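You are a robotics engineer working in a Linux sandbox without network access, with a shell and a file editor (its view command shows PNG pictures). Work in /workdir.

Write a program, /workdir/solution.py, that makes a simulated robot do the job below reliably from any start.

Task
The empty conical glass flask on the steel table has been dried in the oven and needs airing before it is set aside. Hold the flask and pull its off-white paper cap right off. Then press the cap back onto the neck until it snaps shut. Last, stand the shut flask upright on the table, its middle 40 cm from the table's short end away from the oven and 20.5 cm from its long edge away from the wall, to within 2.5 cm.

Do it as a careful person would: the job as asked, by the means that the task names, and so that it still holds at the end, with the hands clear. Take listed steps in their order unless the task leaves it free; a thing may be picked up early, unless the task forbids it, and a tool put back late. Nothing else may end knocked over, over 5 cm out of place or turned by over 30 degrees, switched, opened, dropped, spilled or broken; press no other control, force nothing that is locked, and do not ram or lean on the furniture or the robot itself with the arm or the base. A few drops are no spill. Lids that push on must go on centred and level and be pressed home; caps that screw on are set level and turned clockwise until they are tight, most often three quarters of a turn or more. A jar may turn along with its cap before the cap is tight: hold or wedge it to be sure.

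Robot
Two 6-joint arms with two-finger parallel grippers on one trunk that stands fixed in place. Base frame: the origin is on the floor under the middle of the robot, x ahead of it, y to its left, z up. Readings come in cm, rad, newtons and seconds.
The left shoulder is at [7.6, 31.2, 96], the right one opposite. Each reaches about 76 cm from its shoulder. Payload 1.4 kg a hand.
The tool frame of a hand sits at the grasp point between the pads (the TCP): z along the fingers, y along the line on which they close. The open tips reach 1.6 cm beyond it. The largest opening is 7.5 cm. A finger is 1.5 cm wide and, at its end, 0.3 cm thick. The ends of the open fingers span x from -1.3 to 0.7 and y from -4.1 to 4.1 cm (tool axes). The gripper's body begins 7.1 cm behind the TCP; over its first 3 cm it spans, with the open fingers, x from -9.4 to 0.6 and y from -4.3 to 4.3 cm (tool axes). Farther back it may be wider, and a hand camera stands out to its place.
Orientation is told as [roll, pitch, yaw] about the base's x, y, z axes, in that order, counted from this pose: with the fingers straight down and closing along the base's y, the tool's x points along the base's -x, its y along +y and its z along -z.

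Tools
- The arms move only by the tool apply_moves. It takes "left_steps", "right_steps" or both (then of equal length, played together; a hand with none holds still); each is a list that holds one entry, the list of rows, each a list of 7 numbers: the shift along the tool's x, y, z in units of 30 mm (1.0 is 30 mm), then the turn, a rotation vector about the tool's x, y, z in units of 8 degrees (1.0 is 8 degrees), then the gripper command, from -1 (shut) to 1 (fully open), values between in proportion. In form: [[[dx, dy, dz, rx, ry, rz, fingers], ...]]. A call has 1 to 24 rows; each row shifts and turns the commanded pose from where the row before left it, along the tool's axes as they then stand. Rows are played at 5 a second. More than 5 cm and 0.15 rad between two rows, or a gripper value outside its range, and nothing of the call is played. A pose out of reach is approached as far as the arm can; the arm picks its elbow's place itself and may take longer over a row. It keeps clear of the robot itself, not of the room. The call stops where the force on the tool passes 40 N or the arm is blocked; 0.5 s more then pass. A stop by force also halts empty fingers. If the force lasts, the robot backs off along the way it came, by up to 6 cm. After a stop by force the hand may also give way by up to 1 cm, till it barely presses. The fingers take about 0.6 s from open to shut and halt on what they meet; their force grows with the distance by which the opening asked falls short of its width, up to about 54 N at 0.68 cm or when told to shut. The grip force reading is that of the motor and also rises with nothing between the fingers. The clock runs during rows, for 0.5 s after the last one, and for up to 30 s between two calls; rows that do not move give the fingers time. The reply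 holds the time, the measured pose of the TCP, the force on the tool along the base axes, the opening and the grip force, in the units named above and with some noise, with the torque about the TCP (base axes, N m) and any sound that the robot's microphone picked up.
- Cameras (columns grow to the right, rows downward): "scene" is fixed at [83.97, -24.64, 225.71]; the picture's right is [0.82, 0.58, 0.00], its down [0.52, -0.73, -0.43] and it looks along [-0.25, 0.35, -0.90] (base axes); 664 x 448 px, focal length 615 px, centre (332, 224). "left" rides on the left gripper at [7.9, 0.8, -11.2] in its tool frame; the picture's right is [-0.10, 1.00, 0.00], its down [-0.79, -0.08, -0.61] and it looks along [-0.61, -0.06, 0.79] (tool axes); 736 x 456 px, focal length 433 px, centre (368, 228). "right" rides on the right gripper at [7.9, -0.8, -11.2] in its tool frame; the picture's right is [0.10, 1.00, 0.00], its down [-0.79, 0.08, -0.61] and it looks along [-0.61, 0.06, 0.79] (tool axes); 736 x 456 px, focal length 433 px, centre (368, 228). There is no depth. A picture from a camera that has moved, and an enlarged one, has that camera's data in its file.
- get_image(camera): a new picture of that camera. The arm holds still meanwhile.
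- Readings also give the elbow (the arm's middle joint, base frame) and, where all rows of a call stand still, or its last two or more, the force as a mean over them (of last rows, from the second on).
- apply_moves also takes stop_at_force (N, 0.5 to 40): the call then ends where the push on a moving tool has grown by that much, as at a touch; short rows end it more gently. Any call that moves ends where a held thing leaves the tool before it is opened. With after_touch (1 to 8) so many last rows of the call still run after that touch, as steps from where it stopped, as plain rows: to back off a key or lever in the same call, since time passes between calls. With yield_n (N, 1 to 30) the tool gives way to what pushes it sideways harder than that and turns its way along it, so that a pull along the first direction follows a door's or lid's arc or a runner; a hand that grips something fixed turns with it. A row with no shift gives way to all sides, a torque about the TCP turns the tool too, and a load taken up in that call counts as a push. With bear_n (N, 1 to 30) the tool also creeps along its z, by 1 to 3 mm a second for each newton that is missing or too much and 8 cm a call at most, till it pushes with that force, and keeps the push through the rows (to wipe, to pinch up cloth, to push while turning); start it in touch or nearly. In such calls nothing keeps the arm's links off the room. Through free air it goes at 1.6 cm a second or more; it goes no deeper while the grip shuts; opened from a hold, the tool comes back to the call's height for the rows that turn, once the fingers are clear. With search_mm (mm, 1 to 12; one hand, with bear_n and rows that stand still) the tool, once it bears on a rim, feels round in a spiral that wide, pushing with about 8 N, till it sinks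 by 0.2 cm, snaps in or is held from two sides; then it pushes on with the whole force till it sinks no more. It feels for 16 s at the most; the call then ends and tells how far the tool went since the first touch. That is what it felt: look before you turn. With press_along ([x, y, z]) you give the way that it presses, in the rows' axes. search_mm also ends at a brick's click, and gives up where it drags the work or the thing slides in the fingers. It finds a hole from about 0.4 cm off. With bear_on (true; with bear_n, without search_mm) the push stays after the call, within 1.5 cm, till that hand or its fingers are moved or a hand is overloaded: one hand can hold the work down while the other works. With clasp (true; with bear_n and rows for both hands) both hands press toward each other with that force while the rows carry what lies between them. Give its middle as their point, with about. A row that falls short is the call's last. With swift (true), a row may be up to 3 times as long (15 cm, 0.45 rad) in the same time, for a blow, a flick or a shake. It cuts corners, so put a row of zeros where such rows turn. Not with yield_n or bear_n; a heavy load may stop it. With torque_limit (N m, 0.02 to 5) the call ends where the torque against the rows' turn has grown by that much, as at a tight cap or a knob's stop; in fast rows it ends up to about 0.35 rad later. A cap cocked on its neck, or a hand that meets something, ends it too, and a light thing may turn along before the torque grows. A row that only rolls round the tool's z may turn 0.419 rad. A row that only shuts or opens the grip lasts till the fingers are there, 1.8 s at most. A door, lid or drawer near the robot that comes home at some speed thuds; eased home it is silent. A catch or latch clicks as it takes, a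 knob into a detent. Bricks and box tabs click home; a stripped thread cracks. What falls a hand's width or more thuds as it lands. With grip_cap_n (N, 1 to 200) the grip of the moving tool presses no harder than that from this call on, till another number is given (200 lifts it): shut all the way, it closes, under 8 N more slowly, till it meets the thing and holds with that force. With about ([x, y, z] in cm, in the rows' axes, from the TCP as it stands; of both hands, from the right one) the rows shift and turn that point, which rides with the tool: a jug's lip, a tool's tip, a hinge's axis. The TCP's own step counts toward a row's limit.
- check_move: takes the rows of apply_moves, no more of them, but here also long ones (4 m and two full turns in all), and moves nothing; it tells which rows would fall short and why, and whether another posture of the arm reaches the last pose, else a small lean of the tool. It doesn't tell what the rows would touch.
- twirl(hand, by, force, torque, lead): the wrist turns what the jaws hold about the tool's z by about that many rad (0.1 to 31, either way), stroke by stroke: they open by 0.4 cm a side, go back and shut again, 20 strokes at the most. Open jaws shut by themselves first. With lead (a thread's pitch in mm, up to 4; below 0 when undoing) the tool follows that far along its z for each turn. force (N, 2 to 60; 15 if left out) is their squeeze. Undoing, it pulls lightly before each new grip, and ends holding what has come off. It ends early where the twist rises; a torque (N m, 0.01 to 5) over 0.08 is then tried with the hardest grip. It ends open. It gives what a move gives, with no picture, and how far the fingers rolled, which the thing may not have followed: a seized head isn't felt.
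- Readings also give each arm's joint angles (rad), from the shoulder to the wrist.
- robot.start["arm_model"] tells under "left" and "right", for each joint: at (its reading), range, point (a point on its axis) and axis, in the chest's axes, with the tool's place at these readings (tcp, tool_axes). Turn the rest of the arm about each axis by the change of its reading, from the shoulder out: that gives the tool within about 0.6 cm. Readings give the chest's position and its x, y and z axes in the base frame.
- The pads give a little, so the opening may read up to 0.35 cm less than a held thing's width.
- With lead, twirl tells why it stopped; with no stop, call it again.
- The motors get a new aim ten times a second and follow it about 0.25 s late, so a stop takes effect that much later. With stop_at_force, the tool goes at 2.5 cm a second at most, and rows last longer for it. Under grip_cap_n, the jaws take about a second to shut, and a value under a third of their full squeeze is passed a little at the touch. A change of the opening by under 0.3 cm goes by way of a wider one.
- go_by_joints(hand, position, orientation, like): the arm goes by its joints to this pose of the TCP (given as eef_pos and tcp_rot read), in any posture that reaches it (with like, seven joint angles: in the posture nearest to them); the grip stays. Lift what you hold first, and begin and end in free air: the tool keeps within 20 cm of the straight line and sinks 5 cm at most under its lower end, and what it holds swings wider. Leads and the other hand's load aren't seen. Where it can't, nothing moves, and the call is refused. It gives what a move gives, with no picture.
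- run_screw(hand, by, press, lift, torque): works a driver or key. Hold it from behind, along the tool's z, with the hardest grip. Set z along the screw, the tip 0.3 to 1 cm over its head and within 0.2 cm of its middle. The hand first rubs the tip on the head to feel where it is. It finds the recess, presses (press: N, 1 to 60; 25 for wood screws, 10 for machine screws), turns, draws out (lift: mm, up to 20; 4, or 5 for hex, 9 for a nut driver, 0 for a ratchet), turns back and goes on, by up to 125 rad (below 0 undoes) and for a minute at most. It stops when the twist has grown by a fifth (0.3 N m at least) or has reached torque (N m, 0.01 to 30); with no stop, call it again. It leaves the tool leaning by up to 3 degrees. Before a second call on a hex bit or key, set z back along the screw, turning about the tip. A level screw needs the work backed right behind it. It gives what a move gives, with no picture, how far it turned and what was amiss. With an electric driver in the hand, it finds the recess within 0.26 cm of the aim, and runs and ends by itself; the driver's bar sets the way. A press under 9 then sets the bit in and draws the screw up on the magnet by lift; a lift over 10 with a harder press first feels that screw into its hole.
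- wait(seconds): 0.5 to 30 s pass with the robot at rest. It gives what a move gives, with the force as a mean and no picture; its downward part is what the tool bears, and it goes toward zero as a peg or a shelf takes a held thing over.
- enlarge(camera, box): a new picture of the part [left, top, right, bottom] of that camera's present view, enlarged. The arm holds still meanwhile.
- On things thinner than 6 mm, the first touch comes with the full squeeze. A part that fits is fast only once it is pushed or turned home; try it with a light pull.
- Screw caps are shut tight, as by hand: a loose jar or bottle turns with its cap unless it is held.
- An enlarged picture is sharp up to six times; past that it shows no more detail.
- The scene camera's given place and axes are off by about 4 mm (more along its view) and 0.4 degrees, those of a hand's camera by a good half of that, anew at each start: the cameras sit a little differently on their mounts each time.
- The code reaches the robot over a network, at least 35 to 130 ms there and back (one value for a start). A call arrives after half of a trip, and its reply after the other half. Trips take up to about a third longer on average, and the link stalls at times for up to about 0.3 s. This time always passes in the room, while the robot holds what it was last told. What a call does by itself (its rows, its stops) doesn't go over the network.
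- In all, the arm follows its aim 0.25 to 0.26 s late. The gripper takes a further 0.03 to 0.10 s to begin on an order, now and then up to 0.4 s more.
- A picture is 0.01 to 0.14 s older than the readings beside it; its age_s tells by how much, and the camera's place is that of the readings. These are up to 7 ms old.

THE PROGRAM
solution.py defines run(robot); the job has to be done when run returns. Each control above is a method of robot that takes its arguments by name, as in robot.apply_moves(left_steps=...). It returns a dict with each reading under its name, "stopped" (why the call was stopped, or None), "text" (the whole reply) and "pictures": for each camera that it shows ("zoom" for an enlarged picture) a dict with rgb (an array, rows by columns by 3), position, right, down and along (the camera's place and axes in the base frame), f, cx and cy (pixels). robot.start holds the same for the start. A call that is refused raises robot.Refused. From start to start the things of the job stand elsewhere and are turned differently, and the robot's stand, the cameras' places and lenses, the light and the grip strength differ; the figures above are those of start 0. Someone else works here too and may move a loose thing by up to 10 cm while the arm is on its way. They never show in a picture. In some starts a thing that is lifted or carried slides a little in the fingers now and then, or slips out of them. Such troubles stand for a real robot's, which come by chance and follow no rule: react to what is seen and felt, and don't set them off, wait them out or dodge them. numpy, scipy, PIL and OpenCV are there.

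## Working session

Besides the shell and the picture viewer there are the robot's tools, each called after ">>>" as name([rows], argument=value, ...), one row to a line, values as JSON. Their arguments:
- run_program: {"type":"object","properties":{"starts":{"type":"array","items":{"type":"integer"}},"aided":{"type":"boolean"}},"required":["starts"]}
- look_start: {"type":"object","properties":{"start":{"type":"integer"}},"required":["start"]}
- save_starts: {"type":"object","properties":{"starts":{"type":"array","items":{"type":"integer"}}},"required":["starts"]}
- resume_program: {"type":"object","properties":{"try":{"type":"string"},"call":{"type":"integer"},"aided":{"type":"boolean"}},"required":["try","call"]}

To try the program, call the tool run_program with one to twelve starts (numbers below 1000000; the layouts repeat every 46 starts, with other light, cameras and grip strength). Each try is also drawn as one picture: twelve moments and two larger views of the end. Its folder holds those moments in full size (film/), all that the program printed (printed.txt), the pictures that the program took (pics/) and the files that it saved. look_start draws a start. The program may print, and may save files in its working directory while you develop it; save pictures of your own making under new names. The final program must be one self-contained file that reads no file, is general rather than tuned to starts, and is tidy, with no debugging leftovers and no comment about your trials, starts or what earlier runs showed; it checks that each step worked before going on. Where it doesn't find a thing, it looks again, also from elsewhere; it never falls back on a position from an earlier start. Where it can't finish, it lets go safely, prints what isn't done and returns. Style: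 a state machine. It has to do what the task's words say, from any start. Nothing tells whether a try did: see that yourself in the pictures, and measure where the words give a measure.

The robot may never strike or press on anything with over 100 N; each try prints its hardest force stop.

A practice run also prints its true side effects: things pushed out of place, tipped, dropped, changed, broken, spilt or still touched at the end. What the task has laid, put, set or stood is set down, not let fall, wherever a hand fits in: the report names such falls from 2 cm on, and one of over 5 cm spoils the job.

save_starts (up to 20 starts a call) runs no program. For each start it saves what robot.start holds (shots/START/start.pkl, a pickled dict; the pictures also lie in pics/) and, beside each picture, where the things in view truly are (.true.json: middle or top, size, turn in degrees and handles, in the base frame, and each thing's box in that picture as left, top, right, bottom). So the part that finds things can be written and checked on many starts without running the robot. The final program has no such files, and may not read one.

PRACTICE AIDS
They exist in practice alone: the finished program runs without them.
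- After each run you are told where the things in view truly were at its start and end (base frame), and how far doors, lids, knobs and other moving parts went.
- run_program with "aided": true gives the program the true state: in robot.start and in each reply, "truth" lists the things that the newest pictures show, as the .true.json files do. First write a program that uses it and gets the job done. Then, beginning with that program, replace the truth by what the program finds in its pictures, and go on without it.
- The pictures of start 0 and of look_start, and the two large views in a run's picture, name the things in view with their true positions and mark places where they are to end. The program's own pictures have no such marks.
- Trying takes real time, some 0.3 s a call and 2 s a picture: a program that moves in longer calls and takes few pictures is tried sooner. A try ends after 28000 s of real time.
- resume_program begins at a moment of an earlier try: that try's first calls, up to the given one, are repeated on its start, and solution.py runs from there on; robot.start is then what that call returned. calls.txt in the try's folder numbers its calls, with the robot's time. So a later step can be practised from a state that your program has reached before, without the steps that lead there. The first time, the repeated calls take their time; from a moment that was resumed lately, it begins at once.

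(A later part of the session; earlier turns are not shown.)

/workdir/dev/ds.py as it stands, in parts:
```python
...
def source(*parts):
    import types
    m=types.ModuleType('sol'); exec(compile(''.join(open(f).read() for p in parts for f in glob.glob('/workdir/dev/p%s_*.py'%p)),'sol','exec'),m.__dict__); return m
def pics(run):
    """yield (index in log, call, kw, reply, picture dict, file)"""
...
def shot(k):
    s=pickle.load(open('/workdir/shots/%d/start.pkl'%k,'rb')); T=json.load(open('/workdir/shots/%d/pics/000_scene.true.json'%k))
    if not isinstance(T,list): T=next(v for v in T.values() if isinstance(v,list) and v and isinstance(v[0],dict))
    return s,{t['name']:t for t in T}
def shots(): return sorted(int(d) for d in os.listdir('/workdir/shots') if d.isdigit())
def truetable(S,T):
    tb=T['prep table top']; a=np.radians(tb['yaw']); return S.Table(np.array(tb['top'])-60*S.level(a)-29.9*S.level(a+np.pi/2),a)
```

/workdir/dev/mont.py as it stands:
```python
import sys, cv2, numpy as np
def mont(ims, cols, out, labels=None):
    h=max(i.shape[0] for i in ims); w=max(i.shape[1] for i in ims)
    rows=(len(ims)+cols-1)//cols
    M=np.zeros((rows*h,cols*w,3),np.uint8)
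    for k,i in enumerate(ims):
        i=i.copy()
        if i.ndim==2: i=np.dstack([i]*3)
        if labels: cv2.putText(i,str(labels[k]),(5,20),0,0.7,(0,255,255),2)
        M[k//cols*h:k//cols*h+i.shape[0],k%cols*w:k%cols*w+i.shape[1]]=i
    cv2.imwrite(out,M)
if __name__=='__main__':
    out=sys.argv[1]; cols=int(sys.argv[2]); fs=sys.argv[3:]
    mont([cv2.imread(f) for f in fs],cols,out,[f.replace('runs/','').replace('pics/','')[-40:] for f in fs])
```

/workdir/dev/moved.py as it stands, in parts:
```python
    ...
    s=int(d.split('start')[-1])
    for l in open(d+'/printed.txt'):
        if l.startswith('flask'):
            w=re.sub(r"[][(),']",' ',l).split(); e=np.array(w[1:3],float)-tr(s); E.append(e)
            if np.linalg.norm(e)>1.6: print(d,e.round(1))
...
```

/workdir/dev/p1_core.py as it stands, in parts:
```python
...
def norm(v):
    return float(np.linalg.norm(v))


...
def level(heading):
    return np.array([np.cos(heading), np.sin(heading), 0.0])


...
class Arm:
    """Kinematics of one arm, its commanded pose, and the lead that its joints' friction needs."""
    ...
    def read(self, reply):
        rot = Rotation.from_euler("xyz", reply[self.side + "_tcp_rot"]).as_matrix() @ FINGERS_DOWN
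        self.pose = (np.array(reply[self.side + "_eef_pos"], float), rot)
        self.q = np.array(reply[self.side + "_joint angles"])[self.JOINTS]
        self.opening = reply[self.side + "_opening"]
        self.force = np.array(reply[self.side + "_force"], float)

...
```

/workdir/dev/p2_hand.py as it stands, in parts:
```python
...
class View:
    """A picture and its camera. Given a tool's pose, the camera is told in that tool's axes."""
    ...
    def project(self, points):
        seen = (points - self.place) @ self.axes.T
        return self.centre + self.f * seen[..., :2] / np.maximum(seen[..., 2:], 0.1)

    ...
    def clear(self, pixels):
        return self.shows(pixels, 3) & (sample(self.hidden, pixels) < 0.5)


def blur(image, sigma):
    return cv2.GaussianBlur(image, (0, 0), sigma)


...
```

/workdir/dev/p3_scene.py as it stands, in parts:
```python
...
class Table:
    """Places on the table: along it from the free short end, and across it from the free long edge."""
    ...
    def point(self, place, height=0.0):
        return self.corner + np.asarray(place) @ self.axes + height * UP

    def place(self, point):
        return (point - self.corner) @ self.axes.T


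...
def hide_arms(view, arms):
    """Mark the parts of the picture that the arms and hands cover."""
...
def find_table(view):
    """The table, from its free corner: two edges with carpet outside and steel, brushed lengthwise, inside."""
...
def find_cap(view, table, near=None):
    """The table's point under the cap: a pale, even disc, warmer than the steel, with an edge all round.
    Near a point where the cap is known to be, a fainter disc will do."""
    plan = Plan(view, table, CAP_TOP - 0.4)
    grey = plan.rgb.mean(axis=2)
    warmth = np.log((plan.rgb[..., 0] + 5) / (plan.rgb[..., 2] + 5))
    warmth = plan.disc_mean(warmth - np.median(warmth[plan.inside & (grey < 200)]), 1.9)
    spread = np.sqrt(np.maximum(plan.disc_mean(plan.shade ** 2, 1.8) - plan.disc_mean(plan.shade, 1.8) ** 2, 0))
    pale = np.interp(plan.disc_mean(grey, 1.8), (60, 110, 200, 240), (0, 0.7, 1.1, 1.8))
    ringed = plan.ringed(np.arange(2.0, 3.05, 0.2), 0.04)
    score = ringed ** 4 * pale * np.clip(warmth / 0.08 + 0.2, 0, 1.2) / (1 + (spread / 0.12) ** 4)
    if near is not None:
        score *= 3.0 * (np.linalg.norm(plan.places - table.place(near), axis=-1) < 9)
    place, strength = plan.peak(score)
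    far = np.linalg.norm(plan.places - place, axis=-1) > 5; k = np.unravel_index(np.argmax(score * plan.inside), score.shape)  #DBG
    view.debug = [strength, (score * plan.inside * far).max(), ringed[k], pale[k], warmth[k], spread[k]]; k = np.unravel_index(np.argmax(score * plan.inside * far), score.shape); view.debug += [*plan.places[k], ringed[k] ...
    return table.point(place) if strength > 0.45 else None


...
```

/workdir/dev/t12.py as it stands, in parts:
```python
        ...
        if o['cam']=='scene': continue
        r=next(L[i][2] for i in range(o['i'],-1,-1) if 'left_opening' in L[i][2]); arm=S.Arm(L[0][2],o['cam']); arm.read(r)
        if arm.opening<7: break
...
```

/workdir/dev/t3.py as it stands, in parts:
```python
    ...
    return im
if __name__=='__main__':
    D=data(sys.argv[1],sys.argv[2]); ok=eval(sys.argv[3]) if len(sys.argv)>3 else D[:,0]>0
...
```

View /workdir/runs/032_start242/film.png

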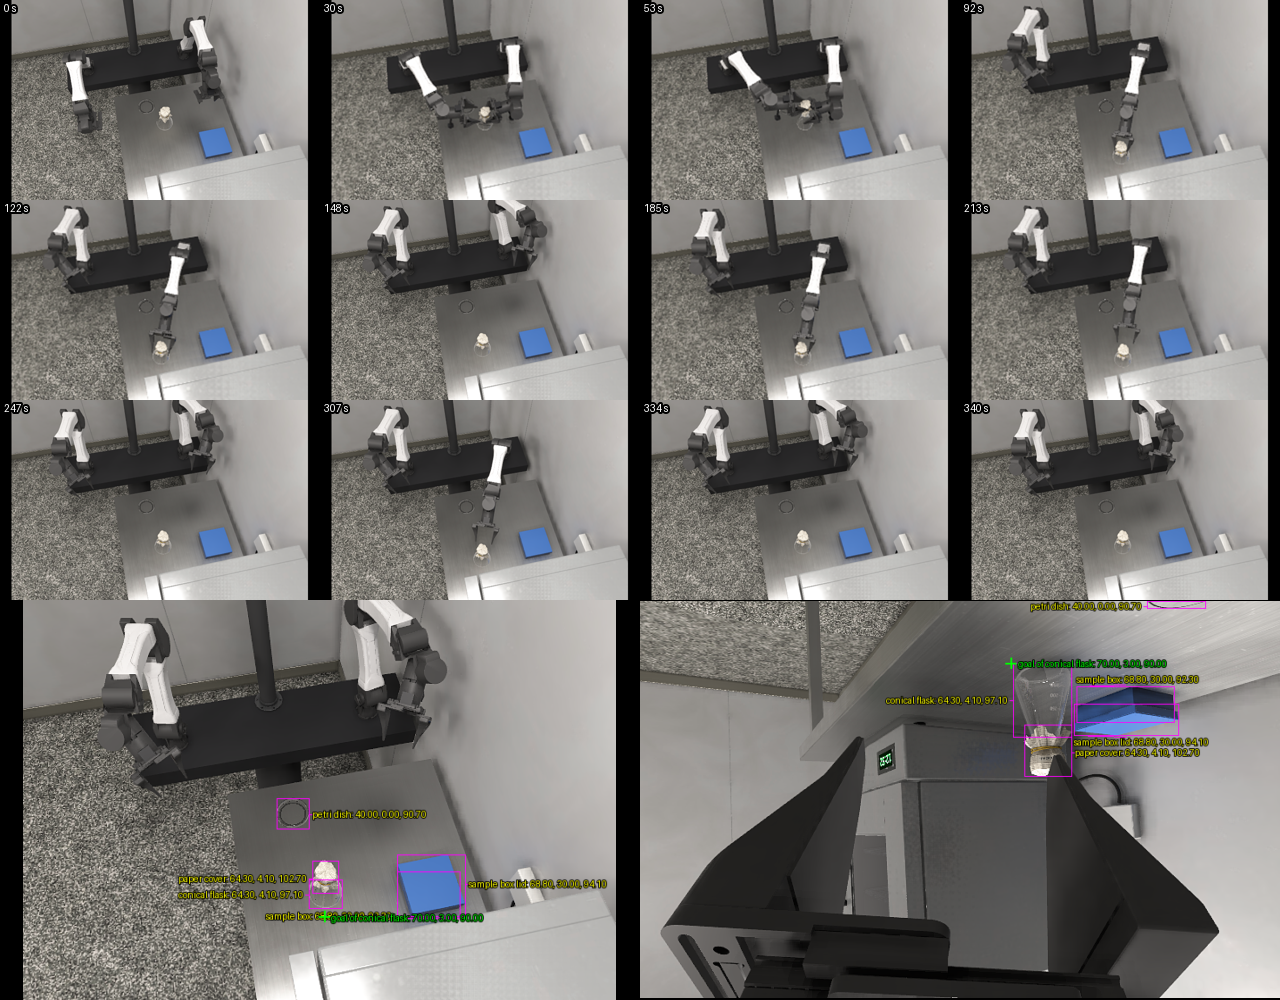

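```bash
cd /workdir; cat > dev/t15.py <<'E'
import sys,glob,json,cv2,numpy as np,pickle
np.set_printoptions(precision=2,suppress=True,linewidth=200)
src=''.join(open(f'dev/{n}').read() for n in ('p1_core.py','p2_hand.py','p3_scene.py'))
exec(src)
def load(f):
    j=json.load(open(f[:-3]+'json')); j['rgb']=cv2.imread(f)[...,::-1]; return j
fs=sorted(glob.glob(f'runs/{sys.argv[1]}/pics/*_scene.png'))[1:]
table=find_table(View(load(fs[0]))); ims=[]
for f in fs:
    v=View(load(f)); r=find_cap(v,table); print(f[-13:],r,np.array(v.debug))
    c=v.project(table.point((33,22),8)).astype(int)
    ims.append(cv2.resize(cv2.imread(f)[c[1]-75:c[1]+75,c[0]-50:c[0]+50],None,fx=3,fy=3,interpolation=cv2.INTER_CUBIC))
cv2.imwrite('dev/m1.png',np.vstack([np.hstack([ims[k] for k in (0,1,2,3)]),np.hstack([ims[k] for k in (5,10,13,-1)])]))
E
python3 dev/t15.py 032_start242
```

```text
002_scene.png [51.34  8.64 90.  ] [ 0.6   0.26  0.98  1.61  0.02  0.06 29.8  23.4   0.92  0.74  0.03  0.07]
007_scene.png [51.35  8.62 90.  ] [ 0.65  0.26  0.99  1.6   0.02  0.06 29.8  23.4   0.92  0.72  0.03  0.07]
086_scene.png None [ 0.16  0.14  0.95  0.82  0.03  0.13 18.2  16.8   1.    0.5   0.01  0.01]
091_scene.png None [ 0.17  0.16  0.95  0.82  0.03  0.13 18.2  16.8   1.    0.5   0.01  0.01]
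096_scene.png None [ 0.21  0.17  1.    1.69 -0.01  0.05 18.   16.6   1.    0.46  0.01  0.01]
126_scene.png None [ 0.21  0.2   0.91  0.8   0.03  0.1  35.4  21.6   1.    1.7  -0.01  0.05]
131_scene.png None [ 0.22  0.21  0.91  0.8   0.03  0.1  35.4  21.6   1.    1.7  -0.01  0.05]
135_scene.png None [ 0.22  0.21  1.    1.7  -0.01  0.05 42.   20.4   0.9   0.8   0.03  0.1 ]
140_scene.png None [ 0.23  0.21  1.    1.7  -0.    0.05 42.   19.8   0.9   0.8   0.03  0.09]
145_scene.png None [ 0.29  0.22  1.    1.7  -0.    0.05 42.   20.4   0.91  0.8   0.03  0.1 ]
173_scene.png None [ 0.16  0.13  0.88  0.85  0.03  0.11 18.2  17.2   1.    0.5   0.01  0.01]
178_scene.png None [ 0.16  0.15  0.88  0.85  0.03  0.11 17.8  16.6   1.    0.49  0.01  0.01]
183_scene.png None [ 0.15  0.14  0.88  0.84  0.03  0.11 18.   16.6   1.    0.47  0.01  0.01]
209_scene.png None [ 0.37  0.23  1.    1.69  0.    0.04 40.8  19.8   0.91  0.79  0.03  0.09]
214_scene.png None [ 0.38  0.23  1.    1.69  0.    0.04 40.8  19.8   0.91  0.79  0.03  0.09]
219_scene.png None [ 0.36  0.22  1.    1.69  0.    0.04 40.8  19.6   0.9   0.79  0.03  0.09]
224_scene.png [63.88  4.94 90.  ] [ 0.45  0.25  1.    1.68  0.01  0.04 40.8  19.6   0.91  0.79  0.03  0.09]
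253_scene.png None [ 0.19  0.14  0.89  0.84  0.03  0.1  18.   17.    1.    0.5   0.01  0.01]
258_scene.png None [ 0.2   0.15  0.89  0.84  0.03  0.1  17.8  16.6   1.    0.49  0.01  0.01]
262_scene.png None [ 0.19  0.18  0.89  0.84  0.03  0.11 40.4  20.2   1.    1.72 -0.01  0.06]
287_scene.png None [ 0.25  0.2   0.96  0.79  0.03  0.1  33.8  21.8   1.    1.7  -0.01  0.05]
292_scene.png None [ 0.26  0.18  0.95  0.79  0.03  0.1  33.8  21.8   1.    1.7  -0.01  0.05]
297_scene.png None [ 0.25  0.19  0.96  0.79  0.03  0.1  33.8  21.8   1.    1.7  -0.01  0.05]
```

View /workdir/dev/m1.png

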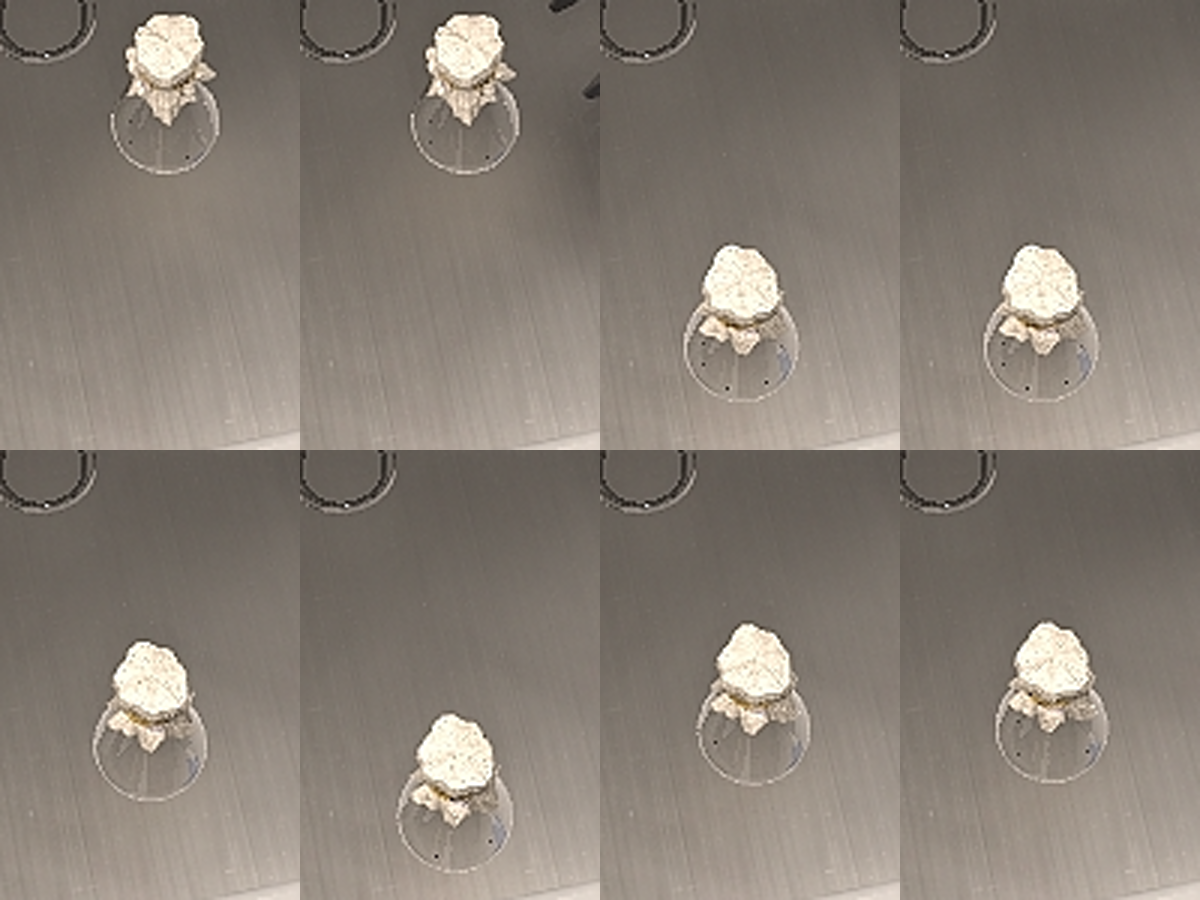

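```bash
cd /workdir; ls shots | sort -n | tr '\n' ' '; du -sh shots runs; df -h . | tail -1; cat dev/ds.py; head -30 dev/t7.py dev/t8.py dev/t9.py | cut -c1-220
```

```text
0 1 2 3 4 5 6 7 8 9 10 11 12 13 14 15 16 17 18 19 20 21 22 23 24 25 26 27 28 29 30 31 32 33 34 35 36 37 38 39 40 41 42 43 44 45 46 47 48 49 50 51 52 53 54 55 56 57 58 59 99 102 106 110 115 116 121 124 127 130 132 133 137 140 147 148 154 163 166 174 324M	shots
2.1G	runs
/dev/vda        252G  3.8G   78G   5% /
import pickle,sys,glob,os,json; sys.path.insert(0,'/workdir/dev')
import numpy as np, cv2
from mont import mont
np.set_printoptions(precision=2,suppress=True,linewidth=200)
def source(*parts):
    import types
    m=types.ModuleType('sol'); exec(compile(''.join(open(f).read() for p in parts for f in glob.glob('/workdir/dev/p%s_*.py'%p)),'sol','exec'),m.__dict__); return m
def pics(run):
    """yield (index in log, call, kw, reply, picture dict, file)"""
    d=sorted(glob.glob('/workdir/runs/%s*'%run))[0]; L=pickle.load(open(d+'/log.pkl','rb'))
    fs=[f for f in sorted(glob.glob(d+'/pics/*.png'),key=lambda f:int(os.path.basename(f).split('_')[0])) if not os.path.basename(f).startswith('000')]; k=0; out=[]
    for i,(n,kw,r) in enumerate(L[1:],1):
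        for c,p in r['pictures'].items():
            if k<len(fs): out.append(dict(i=i,call=n,cam=kw.get('camera'),reply=r,pic=p,file=fs[k]))
            k+=1
    return L,out
def load(o): return dict(o['pic'],rgb=cv2.imread(o['file'])[:,:,::-1])
def thing(r,n): return next((t for t in r.get('truth',[]) if t['name']==n),None)
def draw(v,pts,col=(0,0,255),im=None,r=0):
    if im is None: im=np.ascontiguousarray(v.rgb[:,:,::-1].astype(np.uint8))
    for p in v.project(pts):
        if v.shows(p): cv2.circle(im,tuple(np.rint(p).astype(int).tolist()),r,col,-1)
    return im
def shot(k):
    s=pickle.load(open('/workdir/shots/%d/start.pkl'%k,'rb')); T=json.load(open('/workdir/shots/%d/pics/000_scene.true.json'%k))
    if not isinstance(T,list): T=next(v for v in T.values() if isinstance(v,list) and v and isinstance(v[0],dict))
    return s,{t['name']:t for t in T}
def shots(): return sorted(int(d) for d in os.listdir('/workdir/shots') if d.isdigit())
def truetable(S,T):
    tb=T['prep table top']; a=np.radians(tb['yaw']); return S.Table(np.array(tb['top'])-60*S.level(a)-29.9*S.level(a+np.pi/2),a)
==> dev/t7.py <==
from ds import *
import time
S=source(1,2,3); ims=[]; E=[]
for k in shots():
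    s,T=shot(k); v=S.View(s['pictures']['scene']); S.hide_arms(v,[S.Arm(s,h) for h in S.SIDES]); t=time.time(); tb=S.find_table(v); d=sorted(v.debug)[::-1]
    if tb is None: print(k,'NONE',np.array(d[0])); continue
    if 'prep table top' not in T: print(k,'no truth',tb.corner,np.degrees(tb.heading)); continue
    tt=truetable(S,T); e=np.nan*np.ones(2)
    if 'petri dish' in T and 'box' in T['petri dish']:
        b=np.array(T['petri dish']['box']); e=tb.place(v.at_height((b[:2]+b[2:])/2-.5,90.7))-tt.place(np.array(T['petri dish']['centre'])); E.append(e)
    print(k,tt.place(tb.corner),e,'%.1f %.1fs'%(np.degrees(tb.heading-tt.heading),time.time()-t),np.array(d[0]),'%.2f'%d[1][0])
print(np.mean(E,0),np.std(E,0),np.abs(E).max(0))

==> dev/t8.py <==
from ds import *
S=source(1,2,3); ims=[]; ks=list(map(int,sys.argv[1:]))
for k in ks:
    s,T=shot(k); v=S.View(s['pictures']['scene']); tt=truetable(S,T)
    px=v.project(tt.point(S.grid(np.arange(-15,70,.22),np.arange(-15,70,.22))))
    im=np.dstack([S.sample(v.rgb[:,:,c],px)*v.shows(px) for c in (2,1,0)])
    ims.append((255*(im/255)**.6).astype(np.uint8))
mont(ims,5,'dev/m1.png',ks)

==> dev/t9.py <==
from ds import *
import time
S=source(1,2,3); E=[]
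for k in (list(map(int,sys.argv[1:])) or shots()):
    s,T=shot(k); v=S.View(s['pictures']['scene']); S.hide_arms(v,[S.Arm(s,h) for h in S.SIDES]); tb=S.find_table(v); d=sorted(v.debug)[::-1]
    t=time.time(); c=S.find_cap(v,tb); dc=np.array(v.debug)
    if c is None: print(k,'NONE',dc); continue
    B=S.find_obstacles(v,tb,c)
    if 'prep table top' not in T: continue
    tt=truetable(S,T); e=tb.place(c)-tt.place(np.array(T['conical flask']['centre'])); E.append(e)
    print(k,'%.2f/%.2f'%(d[0][0],d[1][0]),e,dc,v.debug[0].round(1),round(v.debug[1],2),[np.r_[b[0],b[1]].round().astype(int).tolist() for b in B if b[2]==5],'%.1f'%(time.time()-t))
print(np.mean(E,0),np.std(E,0),np.abs(E).max(0))
```

>>> save_starts(starts=[5000,5001,5002,5003,5004,5005,5006,5007,5008,5009,5010,5011,5012,5013,5014,5015,5016,5017,5018,5019])

```text
shots/5000: start.pkl, pics/000_scene.true.json, pics/000_right.true.json, pics/000_left.true.json
shots/5001: start.pkl, pics/000_scene.true.json, pics/000_right.true.json, pics/000_left.true.json
shots/5002: start.pkl, pics/000_scene.true.json, pics/000_right.true.json, pics/000_left.true.json
shots/5003: start.pkl, pics/000_scene.true.json, pics/000_right.true.json, pics/000_left.true.json
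shots/5004: start.pkl, pics/000_scene.true.json, pics/000_right.true.json, pics/000_left.true.json
shots/5005: start.pkl, pics/000_scene.true.json, pics/000_right.true.json, pics/000_left.true.json
shots/5006: start.pkl, pics/000_scene.true.json, pics/000_right.true.json, pics/000_left.true.json
shots/5007: start.pkl, pics/000_scene.true.json, pics/000_right.true.json, pics/000_left.true.json
shots/5008: start.pkl, pics/000_scene.true.json, pics/000_right.true.json, pics/000_left.true.json
shots/5009: start.pkl, pics/000_scene.true.json, pics/000_right.true.json, pics/000_left.true.json
shots/5010: start.pkl, pics/000_scene.true.json, pics/000_right.true.json, pics/000_left.true.json
shots/5011: start.pkl, pics/000_scene.true.json, pics/000_right.true.json, pics/000_left.true.json
shots/5012: start.pkl, pics/000_scene.true.json, pics/000_right.true.json, pics/000_left.true.json
shots/5013: start.pkl, pics/000_scene.true.json, pics/000_right.true.json, pics/000_left.true.json
shots/5014: start.pkl, pics/000_scene.true.json, pics/000_right.true.json, pics/000_left.true.json
shots/5015: start.pkl, pics/000_scene.true.json, pics/000_right.true.json, pics/000_left.true.json
shots/5016: start.pkl, pics/000_scene.true.json, pics/000_right.true.json, pics/000_left.true.json
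shots/5017: start.pkl, pics/000_scene.true.json, pics/000_right.true.json, pics/000_left.true.json
shots/5018: start.pkl, pics/000_scene.true.json, pics/000_right.true.json, pics/000_left.true.json
shots/5019: start.pkl, pics/000_scene.true.json, pics/000_right.true.json, pics/000_left.true.json
```

>>> save_starts(starts=[5020,5021,5022,5023,5024,5025,5026,5027,5028,5029,5030,5031,5032,5033,5034,5035,5036,5037,5038,5039])

```text
shots/5020: start.pkl, pics/000_scene.true.json, pics/000_right.true.json, pics/000_left.true.json
shots/5021: start.pkl, pics/000_scene.true.json, pics/000_right.true.json, pics/000_left.true.json
shots/5022: start.pkl, pics/000_scene.true.json, pics/000_right.true.json, pics/000_left.true.json
shots/5023: start.pkl, pics/000_scene.true.json, pics/000_right.true.json, pics/000_left.true.json
shots/5024: start.pkl, pics/000_scene.true.json, pics/000_right.true.json, pics/000_left.true.json
shots/5025: start.pkl, pics/000_scene.true.json, pics/000_right.true.json, pics/000_left.true.json
shots/5026: start.pkl, pics/000_scene.true.json, pics/000_right.true.json, pics/000_left.true.json
shots/5027: start.pkl, pics/000_scene.true.json, pics/000_right.true.json, pics/000_left.true.json
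shots/5028: start.pkl, pics/000_scene.true.json, pics/000_right.true.json, pics/000_left.true.json
shots/5029: start.pkl, pics/000_scene.true.json, pics/000_right.true.json, pics/000_left.true.json
shots/5030: start.pkl, pics/000_scene.true.json, pics/000_right.true.json, pics/000_left.true.json
shots/5031: start.pkl, pics/000_scene.true.json, pics/000_right.true.json, pics/000_left.true.json
shots/5032: start.pkl, pics/000_scene.true.json, pics/000_right.true.json, pics/000_left.true.json
shots/5033: start.pkl, pics/000_scene.true.json, pics/000_right.true.json, pics/000_left.true.json
shots/5034: start.pkl, pics/000_scene.true.json, pics/000_right.true.json, pics/000_left.true.json
shots/5035: start.pkl, pics/000_scene.true.json, pics/000_right.true.json, pics/000_left.true.json
shots/5036: start.pkl, pics/000_scene.true.json, pics/000_right.true.json, pics/000_left.true.json
shots/5037: start.pkl, pics/000_scene.true.json, pics/000_right.true.json, pics/000_left.true.json
shots/5038: start.pkl, pics/000_scene.true.json, pics/000_right.true.json, pics/000_left.true.json
shots/5039: start.pkl, pics/000_scene.true.json, pics/000_right.true.json, pics/000_left.true.json
```

>>> save_starts(starts=[5040,5041,5042,5043,5044,5045,5046,5047,5048,5049,5050,5051,5052,5053,5054,5055,5056,5057,5058,5059])

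```text
shots/5040: start.pkl, pics/000_scene.true.json, pics/000_right.true.json, pics/000_left.true.json
shots/5041: start.pkl, pics/000_scene.true.json, pics/000_right.true.json, pics/000_left.true.json
shots/5042: start.pkl, pics/000_scene.true.json, pics/000_right.true.json, pics/000_left.true.json
shots/5043: start.pkl, pics/000_scene.true.json, pics/000_right.true.json, pics/000_left.true.json
shots/5044: start.pkl, pics/000_scene.true.json, pics/000_right.true.json, pics/000_left.true.json
shots/5045: start.pkl, pics/000_scene.true.json, pics/000_right.true.json, pics/000_left.true.json
shots/5046: start.pkl, pics/000_scene.true.json, pics/000_right.true.json, pics/000_left.true.json
shots/5047: start.pkl, pics/000_scene.true.json, pics/000_right.true.json, pics/000_left.true.json
shots/5048: start.pkl, pics/000_scene.true.json, pics/000_right.true.json, pics/000_left.true.json
shots/5049: start.pkl, pics/000_scene.true.json, pics/000_right.true.json, pics/000_left.true.json
shots/5050: start.pkl, pics/000_scene.true.json, pics/000_right.true.json, pics/000_left.true.json
shots/5051: start.pkl, pics/000_scene.true.json, pics/000_right.true.json, pics/000_left.true.json
shots/5052: start.pkl, pics/000_scene.true.json, pics/000_right.true.json, pics/000_left.true.json
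shots/5053: start.pkl, pics/000_scene.true.json, pics/000_right.true.json, pics/000_left.true.json
shots/5054: start.pkl, pics/000_scene.true.json, pics/000_right.true.json, pics/000_left.true.json
shots/5055: start.pkl, pics/000_scene.true.json, pics/000_right.true.json, pics/000_left.true.json
shots/5056: start.pkl, pics/000_scene.true.json, pics/000_right.true.json, pics/000_left.true.json
shots/5057: start.pkl, pics/000_scene.true.json, pics/000_right.true.json, pics/000_left.true.json
shots/5058: start.pkl, pics/000_scene.true.json, pics/000_right.true.json, pics/000_left.true.json
shots/5059: start.pkl, pics/000_scene.true.json, pics/000_right.true.json, pics/000_left.true.json
```

>>> save_starts(starts=[5060,5061,5062,5063,5064,5065,5066,5067,5068,5069,5070,5071,5072,5073,5074,5075,5076,5077,5078,5079])

```text
shots/5060: start.pkl, pics/000_scene.true.json, pics/000_right.true.json, pics/000_left.true.json
shots/5061: start.pkl, pics/000_scene.true.json, pics/000_right.true.json, pics/000_left.true.json
shots/5062: start.pkl, pics/000_scene.true.json, pics/000_right.true.json, pics/000_left.true.json
shots/5063: start.pkl, pics/000_scene.true.json, pics/000_right.true.json, pics/000_left.true.json
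shots/5064: start.pkl, pics/000_scene.true.json, pics/000_right.true.json, pics/000_left.true.json
shots/5065: start.pkl, pics/000_scene.true.json, pics/000_right.true.json, pics/000_left.true.json
shots/5066: start.pkl, pics/000_scene.true.json, pics/000_right.true.json, pics/000_left.true.json
shots/5067: start.pkl, pics/000_scene.true.json, pics/000_right.true.json, pics/000_left.true.json
shots/5068: start.pkl, pics/000_scene.true.json, pics/000_right.true.json, pics/000_left.true.json
shots/5069: start.pkl, pics/000_scene.true.json, pics/000_right.true.json, pics/000_left.true.json
shots/5070: start.pkl, pics/000_scene.true.json, pics/000_right.true.json, pics/000_left.true.json
shots/5071: start.pkl, pics/000_scene.true.json, pics/000_right.true.json, pics/000_left.true.json
shots/5072: start.pkl, pics/000_scene.true.json, pics/000_right.true.json, pics/000_left.true.json
shots/5073: start.pkl, pics/000_scene.true.json, pics/000_right.true.json, pics/000_left.true.json
shots/5074: start.pkl, pics/000_scene.true.json, pics/000_right.true.json, pics/000_left.true.json
shots/5075: start.pkl, pics/000_scene.true.json, pics/000_right.true.json, pics/000_left.true.json
shots/5076: start.pkl, pics/000_scene.true.json, pics/000_right.true.json, pics/000_left.true.json
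shots/5077: start.pkl, pics/000_scene.true.json, pics/000_right.true.json, pics/000_left.true.json
shots/5078: start.pkl, pics/000_scene.true.json, pics/000_right.true.json, pics/000_left.true.json
shots/5079: start.pkl, pics/000_scene.true.json, pics/000_right.true.json, pics/000_left.true.json
```

>>> save_starts(starts=[5080,5081,5082,5083,5084,5085,5086,5087,5088,5089,5090,5091,5092,5093,5094,5095,5096,5097,5098,5099])

```text
shots/5080: start.pkl, pics/000_scene.true.json, pics/000_right.true.json, pics/000_left.true.json
shots/5081: start.pkl, pics/000_scene.true.json, pics/000_right.true.json, pics/000_left.true.json
shots/5082: start.pkl, pics/000_scene.true.json, pics/000_right.true.json, pics/000_left.true.json
shots/5083: start.pkl, pics/000_scene.true.json, pics/000_right.true.json, pics/000_left.true.json
shots/5084: start.pkl, pics/000_scene.true.json, pics/000_right.true.json, pics/000_left.true.json
shots/5085: start.pkl, pics/000_scene.true.json, pics/000_right.true.json, pics/000_left.true.json
shots/5086: start.pkl, pics/000_scene.true.json, pics/000_right.true.json, pics/000_left.true.json
shots/5087: start.pkl, pics/000_scene.true.json, pics/000_right.true.json, pics/000_left.true.json
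shots/5088: start.pkl, pics/000_scene.true.json, pics/000_right.true.json, pics/000_left.true.json
shots/5089: start.pkl, pics/000_scene.true.json, pics/000_right.true.json, pics/000_left.true.json
shots/5090: start.pkl, pics/000_scene.true.json, pics/000_right.true.json, pics/000_left.true.json
shots/5091: start.pkl, pics/000_scene.true.json, pics/000_right.true.json, pics/000_left.true.json
shots/5092: start.pkl, pics/000_scene.true.json, pics/000_right.true.json, pics/000_left.true.json
shots/5093: start.pkl, pics/000_scene.true.json, pics/000_right.true.json, pics/000_left.true.json
shots/5094: start.pkl, pics/000_scene.true.json, pics/000_right.true.json, pics/000_left.true.json
shots/5095: start.pkl, pics/000_scene.true.json, pics/000_right.true.json, pics/000_left.true.json
shots/5096: start.pkl, pics/000_scene.true.json, pics/000_right.true.json, pics/000_left.true.json
shots/5097: start.pkl, pics/000_scene.true.json, pics/000_right.true.json, pics/000_left.true.json
shots/5098: start.pkl, pics/000_scene.true.json, pics/000_right.true.json, pics/000_left.true.json
shots/5099: start.pkl, pics/000_scene.true.json, pics/000_right.true.json, pics/000_left.true.json
```

>>> save_starts(starts=[5100,5101,5102,5103,5104,5105,5106,5107,5108,5109,5110,5111,5112,5113,5114,5115,5116,5117,5118,5119])

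```text
shots/5100: start.pkl, pics/000_scene.true.json, pics/000_right.true.json, pics/000_left.true.json
shots/5101: start.pkl, pics/000_scene.true.json, pics/000_right.true.json, pics/000_left.true.json
shots/5102: start.pkl, pics/000_scene.true.json, pics/000_right.true.json, pics/000_left.true.json
shots/5103: start.pkl, pics/000_scene.true.json, pics/000_right.true.json, pics/000_left.true.json
shots/5104: start.pkl, pics/000_scene.true.json, pics/000_right.true.json, pics/000_left.true.json
shots/5105: start.pkl, pics/000_scene.true.json, pics/000_right.true.json, pics/000_left.true.json
shots/5106: start.pkl, pics/000_scene.true.json, pics/000_right.true.json, pics/000_left.true.json
shots/5107: start.pkl, pics/000_scene.true.json, pics/000_right.true.json, pics/000_left.true.json
shots/5108: start.pkl, pics/000_scene.true.json, pics/000_right.true.json, pics/000_left.true.json
shots/5109: start.pkl, pics/000_scene.true.json, pics/000_right.true.json, pics/000_left.true.json
shots/5110: start.pkl, pics/000_scene.true.json, pics/000_right.true.json, pics/000_left.true.json
shots/5111: start.pkl, pics/000_scene.true.json, pics/000_right.true.json, pics/000_left.true.json
shots/5112: start.pkl, pics/000_scene.true.json, pics/000_right.true.json, pics/000_left.true.json
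shots/5113: start.pkl, pics/000_scene.true.json, pics/000_right.true.json, pics/000_left.true.json
shots/5114: start.pkl, pics/000_scene.true.json, pics/000_right.true.json, pics/000_left.true.json
shots/5115: start.pkl, pics/000_scene.true.json, pics/000_right.true.json, pics/000_left.true.json
shots/5116: start.pkl, pics/000_scene.true.json, pics/000_right.true.json, pics/000_left.true.json
shots/5117: start.pkl, pics/000_scene.true.json, pics/000_right.true.json, pics/000_left.true.json
shots/5118: start.pkl, pics/000_scene.true.json, pics/000_right.true.json, pics/000_left.true.json
shots/5119: start.pkl, pics/000_scene.true.json, pics/000_right.true.json, pics/000_left.true.json
```

>>> save_starts(starts=[5120,5121,5122,5123,5124,5125,5126,5127,5128,5129,5130,5131,5132,5133,5134,5135,5136,5137,5138,5139])

```text
shots/5120: start.pkl, pics/000_scene.true.json, pics/000_right.true.json, pics/000_left.true.json
shots/5121: start.pkl, pics/000_scene.true.json, pics/000_right.true.json, pics/000_left.true.json
shots/5122: start.pkl, pics/000_scene.true.json, pics/000_right.true.json, pics/000_left.true.json
shots/5123: start.pkl, pics/000_scene.true.json, pics/000_right.true.json, pics/000_left.true.json
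shots/5124: start.pkl, pics/000_scene.true.json, pics/000_right.true.json, pics/000_left.true.json
shots/5125: start.pkl, pics/000_scene.true.json, pics/000_right.true.json, pics/000_left.true.json
shots/5126: start.pkl, pics/000_scene.true.json, pics/000_right.true.json, pics/000_left.true.json
shots/5127: start.pkl, pics/000_scene.true.json, pics/000_right.true.json, pics/000_left.true.json
shots/5128: start.pkl, pics/000_scene.true.json, pics/000_right.true.json, pics/000_left.true.json
shots/5129: start.pkl, pics/000_scene.true.json, pics/000_right.true.json, pics/000_left.true.json
shots/5130: start.pkl, pics/000_scene.true.json, pics/000_right.true.json, pics/000_left.true.json
shots/5131: start.pkl, pics/000_scene.true.json, pics/000_right.true.json, pics/000_left.true.json
shots/5132: start.pkl, pics/000_scene.true.json, pics/000_right.true.json, pics/000_left.true.json
shots/5133: start.pkl, pics/000_scene.true.json, pics/000_right.true.json, pics/000_left.true.json
shots/5134: start.pkl, pics/000_scene.true.json, pics/000_right.true.json, pics/000_left.true.json
shots/5135: start.pkl, pics/000_scene.true.json, pics/000_right.true.json, pics/000_left.true.json
shots/5136: start.pkl, pics/000_scene.true.json, pics/000_right.true.json, pics/000_left.true.json
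shots/5137: start.pkl, pics/000_scene.true.json, pics/000_right.true.json, pics/000_left.true.json
shots/5138: start.pkl, pics/000_scene.true.json, pics/000_right.true.json, pics/000_left.true.json
shots/5139: start.pkl, pics/000_scene.true.json, pics/000_right.true.json, pics/000_left.true.json
```

>>> save_starts(starts=[5140,5141,5142,5143,5144,5145,5146,5147,5148,5149,5150,5151,5152,5153,5154,5155,5156,5157,5158,5159])

```text
shots/5140: start.pkl, pics/000_scene.true.json, pics/000_right.true.json, pics/000_left.true.json
shots/5141: start.pkl, pics/000_scene.true.json, pics/000_right.true.json, pics/000_left.true.json
shots/5142: start.pkl, pics/000_scene.true.json, pics/000_right.true.json, pics/000_left.true.json
shots/5143: start.pkl, pics/000_scene.true.json, pics/000_right.true.json, pics/000_left.true.json
shots/5144: start.pkl, pics/000_scene.true.json, pics/000_right.true.json, pics/000_left.true.json
shots/5145: start.pkl, pics/000_scene.true.json, pics/000_right.true.json, pics/000_left.true.json
shots/5146: start.pkl, pics/000_scene.true.json, pics/000_right.true.json, pics/000_left.true.json
shots/5147: start.pkl, pics/000_scene.true.json, pics/000_right.true.json, pics/000_left.true.json
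shots/5148: start.pkl, pics/000_scene.true.json, pics/000_right.true.json, pics/000_left.true.json
shots/5149: start.pkl, pics/000_scene.true.json, pics/000_right.true.json, pics/000_left.true.json
shots/5150: start.pkl, pics/000_scene.true.json, pics/000_right.true.json, pics/000_left.true.json
shots/5151: start.pkl, pics/000_scene.true.json, pics/000_right.true.json, pics/000_left.true.json
shots/5152: start.pkl, pics/000_scene.true.json, pics/000_right.true.json, pics/000_left.true.json
shots/5153: start.pkl, pics/000_scene.true.json, pics/000_right.true.json, pics/000_left.true.json
shots/5154: start.pkl, pics/000_scene.true.json, pics/000_right.true.json, pics/000_left.true.json
shots/5155: start.pkl, pics/000_scene.true.json, pics/000_right.true.json, pics/000_left.true.json
shots/5156: start.pkl, pics/000_scene.true.json, pics/000_right.true.json, pics/000_left.true.json
shots/5157: start.pkl, pics/000_scene.true.json, pics/000_right.true.json, pics/000_left.true.json
shots/5158: start.pkl, pics/000_scene.true.json, pics/000_right.true.json, pics/000_left.true.json
shots/5159: start.pkl, pics/000_scene.true.json, pics/000_right.true.json, pics/000_left.true.json
```

>>> save_starts(starts=[5160,5161,5162,5163,5164,5165,5166,5167,5168,5169,5170,5171,5172,5173,5174,5175,5176,5177,5178,5179])

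```text
shots/5160: start.pkl, pics/000_scene.true.json, pics/000_right.true.json, pics/000_left.true.json
shots/5161: start.pkl, pics/000_scene.true.json, pics/000_right.true.json, pics/000_left.true.json
shots/5162: start.pkl, pics/000_scene.true.json, pics/000_right.true.json, pics/000_left.true.json
shots/5163: start.pkl, pics/000_scene.true.json, pics/000_right.true.json, pics/000_left.true.json
shots/5164: start.pkl, pics/000_scene.true.json, pics/000_right.true.json, pics/000_left.true.json
shots/5165: start.pkl, pics/000_scene.true.json, pics/000_right.true.json, pics/000_left.true.json
shots/5166: start.pkl, pics/000_scene.true.json, pics/000_right.true.json, pics/000_left.true.json
shots/5167: start.pkl, pics/000_scene.true.json, pics/000_right.true.json, pics/000_left.true.json
shots/5168: start.pkl, pics/000_scene.true.json, pics/000_right.true.json, pics/000_left.true.json
shots/5169: start.pkl, pics/000_scene.true.json, pics/000_right.true.json, pics/000_left.true.json
shots/5170: start.pkl, pics/000_scene.true.json, pics/000_right.true.json, pics/000_left.true.json
shots/5171: start.pkl, pics/000_scene.true.json, pics/000_right.true.json, pics/000_left.true.json
shots/5172: start.pkl, pics/000_scene.true.json, pics/000_right.true.json, pics/000_left.true.json
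shots/5173: start.pkl, pics/000_scene.true.json, pics/000_right.true.json, pics/000_left.true.json
shots/5174: start.pkl, pics/000_scene.true.json, pics/000_right.true.json, pics/000_left.true.json
shots/5175: start.pkl, pics/000_scene.true.json, pics/000_right.true.json, pics/000_left.true.json
shots/5176: start.pkl, pics/000_scene.true.json, pics/000_right.true.json, pics/000_left.true.json
shots/5177: start.pkl, pics/000_scene.true.json, pics/000_right.true.json, pics/000_left.true.json
shots/5178: start.pkl, pics/000_scene.true.json, pics/000_right.true.json, pics/000_left.true.json
shots/5179: start.pkl, pics/000_scene.true.json, pics/000_right.true.json, pics/000_left.true.json
```

```bash
cd /workdir/dev; cat > t16.py <<'E'
# builds the scene data set
from ds import *
import re
from multiprocessing import Pool
S=source(1,2,3)
def truth(k):
    out={}
    for j in [j for j in shots() if j%46==k%46]:
        for c in ('scene','left','right'):
            for t in json.load(open(f'/workdir/shots/{j}/pics/000_{c}.true.json'))['things']: out.setdefault(t['name'],t)
    return out
def rec(name,pic,arms,k,tb=None,flask=None):
    v=S.View(pic); S.hide_arms(v,arms); T=truth(k); sc=None
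    if tb is None:
        t=S.find_table(v); sc=sorted(v.debug)[::-1]; tb=t and (t.corner,t.heading)
    tt=truetable(S,T) if 'prep table top' in T else None
    return dict(name=name,pic=dict(pic,rgb=np.asarray(pic['rgb'],np.uint8)),hidden=v.hidden>0.5,table=tb,score=sc,true=tt and (tt.corner,tt.heading),flask=np.array(T['conical flask']['centre']) if flask is None else flask,exact=flask is None)
def fromshot(k):
    s,_=shot(k); return [rec('s%d'%k,s['pictures']['scene'],[S.Arm(s,h) for h in S.SIDES],k)]
def fromrun(d):
    k=int(d.split('start')[-1]); L,P=pics(d); arms=[S.Arm(L[0][2],h) for h in S.SIDES]
    P=[p for p in P if p['cam']=='scene']; out=[]
    F=[np.array(re.sub(r"[][(),']",' ',l).split()[1:4],float) for l in open('/workdir/runs/'+d+'/printed.txt') if l.startswith('flask')]
    todo=[(P[0],None),(P[-1],F[-1])]
    if k==242: todo=[(P[0],None),(P[2],np.array([69.6,3,90])),(P[-1],np.array([63.5,4.9,90])),(P[10],np.array([70.7,3.4,90]))]
    for p,f in todo:
        r=next(L[i][2] for i in range(p['i'],0,-1) if 'left_opening' in L[i][2])
        for a in arms: a.read(r)
        out.append(rec('r%s_%d'%(d,p['i']),load(p),arms,k,out[0]['table'] if out else None,f))
    return out
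def job(a):
    f='/tmp/sd/%s.pkl'%a
    if not os.path.exists(f): pickle.dump(fromshot(a) if isinstance(a,int) else fromrun(a),open(f,'wb'))
os.makedirs('/tmp/sd',exist_ok=True)
runs={}
for d in sorted(os.listdir('/workdir/runs')):
    f='/workdir/runs/'+d
    if d[:3] not in('027','028','029') and d>'015' and os.path.exists(f+'/log.pkl') and 'Done:' in open(f+'/printed.txt').read(): runs[d.split('start')[-1]]=d
print(len(runs))
with Pool(2) as p: p.map(job,shots()+list(runs.values()),chunksize=4)
E
sed -i "s#glob.glob('/workdir/runs/%s\*'%run))\[0\]#glob.glob('/workdir/runs/%s*'%run),key=len)[0]#" ds.py; time OMP_NUM_THREADS=1 python3 t16.py
cat > t17.py <<'E'
from ds import *
S=source(1,2,3); D=[r for f in sorted(glob.glob('/tmp/sd/*.pkl')) for r in pickle.load(open(f,'rb'))]; E=[]; SC=[]
for r in D:
    if r['table'] is None: print(r['name'],'NO TABLE',np.array(r['score'][0])); continue
    if r['score'] and r['true']:
        tb,tt=S.Table(*r['table']),S.Table(*r['true']); e=tt.place(tb.point(S.GOAL))-S.GOAL; E.append(e); SC.append((r['score'][0][0],r['score'][1][0]/r['score'][0][0]))
        if np.linalg.norm(e)>2.2 or SC[-1][0]<0.25 or SC[-1][1]>0.4: print(r['name'],e,'%.1f'%np.degrees(tb.heading-tt.heading),np.array(r['score'][0]),'%.2f'%r['score'][1][0])
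print(len(D),len(E),np.mean(E,0),np.std(E,0),np.percentile(SC,[0,1,5,50,95,99,100],axis=0).T)
E
python3 t17.py
```

```text
83
r023_start15_2 [-0.17  0.23] 0.1 [0.77 0.64 0.85 0.87 0.46 0.91 0.27] 0.33
s1 [-1.04  0.35] 0.6 [0.63 0.59 0.86 0.84 0.5  0.89 0.22] 0.33
s15 [-0.4   0.45] -0.0 [0.7  0.63 0.86 0.87 0.47 0.89 0.27] 0.42
s20 [-0.17 -0.52] 0.1 [0.69 0.57 0.84 0.88 0.48 0.91 0.24] 0.28
s5031 [ 0.83 -0.27] 0.1 [0.72 0.61 0.86 0.88 0.46 0.92 0.25] 0.32
s5060 [0.12 1.17] -0.1 [0.68 0.64 0.87 0.87 0.46 0.89 0.27] 0.35
s5075 [0.55 1.  ] 0.2 [0.65 0.59 0.86 0.88 0.44 0.91 0.22] 0.36
428 343 [-0.11  0.04] [0.64 0.62] [[0.4  0.48 0.65 0.9  1.41 1.49 1.56]
 [0.05 0.06 0.07 0.13 0.26 0.48 0.6 ]]
real	4m33.092s
user	7m24.277s
sys	0m56.592s
```

```bash
cd /workdir/dev; cat > t18.py <<'E'
from ds import *
from multiprocessing import Pool
import zlib
S=source(1,2,3); D=[r for f in sorted(glob.glob('/tmp/sd/*.pkl')) for r in pickle.load(open(f,'rb'))]
AUG=int(sys.argv[1]); N=int(sys.argv[2])
def view(r,aug=0):
    pic=r['pic']
    if aug:
        g=np.random.default_rng(zlib.crc32(r['name'].encode())+aug); im=pic['rgb'].astype(np.float32)
        im=im*g.choice([0.75,1.0,1.2,1.3])*np.exp(g.normal(0,0.04,3))
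        im=S.blur(im,g.uniform(0.1,0.8))+g.normal(0,g.uniform(0,2.5),im.shape)
        pic=dict(pic,rgb=np.clip(im,0,255).round())
    v=S.View(pic); v.hidden=r['hidden'].astype(np.float32); return v
def one(i):
    r=D[i]; v=view(r,AUG); tb=S.Table(*r['table']); c=S.find_cap(v,tb); top=np.r_[r['flask'][:2],104.8]
    ring=v.clear(v.project(top+3*np.array([S.level(a) for a in np.arange(12)*np.pi/6]))).mean()
    px=v.project(top-4*S.UP)
    im=cv2.getRectSubPix(v.rgb[...,::-1].astype(np.uint8),(80,80),tuple(px))
    return i,ring,None if c is None else np.linalg.norm(c[:2]-top[:2]),np.array(v.debug),cv2.resize(im,None,fx=2,fy=2),(tb.place(c)-S.Table(*r['true']).place(top) if c is not None and r['exact'] and r['true'] else None)
if __name__=='__main__':
    with Pool(2) as p: R=p.map(one,range(len(D)),chunksize=8)
    vis=[r for r in R if r[1]==1]; wrong=[r for r in R if r[2] is not None and r[2]>2.8]
    print(len(R),'visible',len(vis),'missed',sum(r[2] is None for r in vis),'wrong',len(wrong))
    E=np.array([r[5] for r in vis if r[5] is not None and r[2]<2.8]); print('err',E.mean(0),E.std(0),np.sort(np.linalg.norm(E,axis=1))[-6:])
    print('strength',np.percentile([r[3][0] for r in vis],[0,1,5,50]),'second',np.percentile([r[3][1] for r in vis],[50,95,99,100]))
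    show=wrong+sorted(vis,key=lambda r:r[3][0])[:N]+sorted(vis,key=lambda r:-r[3][1])[:N]
    for r in show: print(D[r[0]]['name'],'%.1f'%r[1],r[2] and round(r[2],1),r[3])
    mont([r[4] for r in show],8,'m1.png',[D[r[0]]['name'].replace('_start','-') for r in show])
E
time OMP_NUM_THREADS=1 python3 t18.py 0 12
```

```text
428 visible 428 missed 3 wrong 0
err [ 0.11 -0.06] [0.19 0.17] [0.61 0.62 0.67 0.7  0.71 0.72]
strength [0.16 0.61 0.81 1.04] second [0.11 0.28 0.33 0.4 ]
r032_start242_150 1.0 None [ 0.16  0.13  0.88  0.85  0.03  0.11 18.2  17.2   1.    0.5   0.01  0.01]
r032_start242_71 1.0 None [ 0.16  0.14  0.95  0.82  0.03  0.13 18.2  16.8   1.    0.5   0.01  0.01]
r032_start242_268 1.0 None [ 0.25  0.19  0.96  0.79  0.03  0.1  33.8  21.8   1.    1.7  -0.01  0.05]
r032_start242_2 1.0 1.0 [ 0.6   0.26  0.98  1.61  0.02  0.06 29.8  23.4   0.92  0.74  0.03  0.07]
r024_start78_2 1.0 0.2 [ 0.6   0.02  0.91  0.88  0.07  0.06 30.4   1.6   1.    0.29  0.04  0.21]
s5172 1.0 0.7 [ 0.63  0.1   1.    0.95  0.06  0.09 33.6   8.4   0.9   0.72  0.01  0.09]
s5164 1.0 0.8 [ 0.64  0.07  0.96  0.79  0.08  0.08 11.8  20.8   1.    0.25  0.01  0.05]
r031_start224_105 1.0 0.0 [ 0.64  0.03  0.97  0.88  0.06  0.08 14.8  19.6   1.    0.12  0.01  0.02]
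s5000 1.0 0.7 [ 0.7   0.05  0.92  0.97  0.07  0.05 29.2   2.6   0.99  0.48  0.03  0.17]
r032_start245_2 1.0 1.0 [ 0.7   0.06  0.95  0.8   0.09  0.07 28.2  10.4   0.95  0.4   0.03  0.15]
r031_start233_2 1.0 0.7 [ 0.71  0.06  1.    0.87  0.07  0.08 28.4  23.6   0.88  0.33  0.02  0.08]
s48 1.0 0.9 [ 0.76  0.03  0.98  0.89  0.07  0.07 14.8  19.4   1.    0.1   0.    0.02]
s5077 1.0 1.2 [ 1.04  0.4   0.85  1.72  0.09  0.05 32.8   1.    0.66  1.8   0.13  0.04]
r023_start15_97 1.0 0.0 [ 0.82  0.37  0.91  1.19  0.07  0.06 40.   16.    1.    0.83  0.03  0.08]
r031_start230_71 1.0 0.0 [ 1.02  0.36  1.    1.    0.07  0.07 40.6  15.4   0.99  0.69  0.05  0.1 ]
r031_start235_2 1.0 0.6 [ 1.74  0.35  1.    1.8   0.06  0.04 32.   21.    0.98  0.78  0.03  0.07]
r024_start130_2 1.0 0.6 [ 1.07  0.34  1.    0.95  0.08  0.05 59.4  21.    0.65  1.8   0.07  0.05]
s130 1.0 0.6 [ 1.06  0.32  1.    0.94  0.08  0.05 59.4  21.    0.65  1.79  0.07  0.06]
s5175 1.0 0.9 [ 1.06  0.32  1.    0.92  0.09  0.05 35.8   6.8   0.7   1.8   0.05  0.05]
s137 1.0 0.6 [ 0.81  0.32  1.    1.49  0.03  0.06 31.   20.8   0.94  0.82  0.03  0.08]
s54 1.0 0.3 [ 1.59  0.32  1.    1.67  0.06  0.05 31.2  21.2   0.94  0.74  0.03  0.06]
r024_start84_2 1.0 0.6 [ 1.06  0.32  1.    0.93  0.08  0.05 59.8  19.4   0.62  1.8   0.09  0.01]
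r032_start223_2 1.0 0.3 [ 1.65  0.31  1.    1.63  0.07  0.05 39.6  13.6   0.96  0.72  0.03  0.06]
r020_start40_2 1.0 0.4 [ 1.46  0.31  1.    1.26  0.08  0.05 36.6   4.2   0.99  0.74  0.04  0.11]
real	0m51.988s
user	1m29.492s
sys	0m6.283s
```

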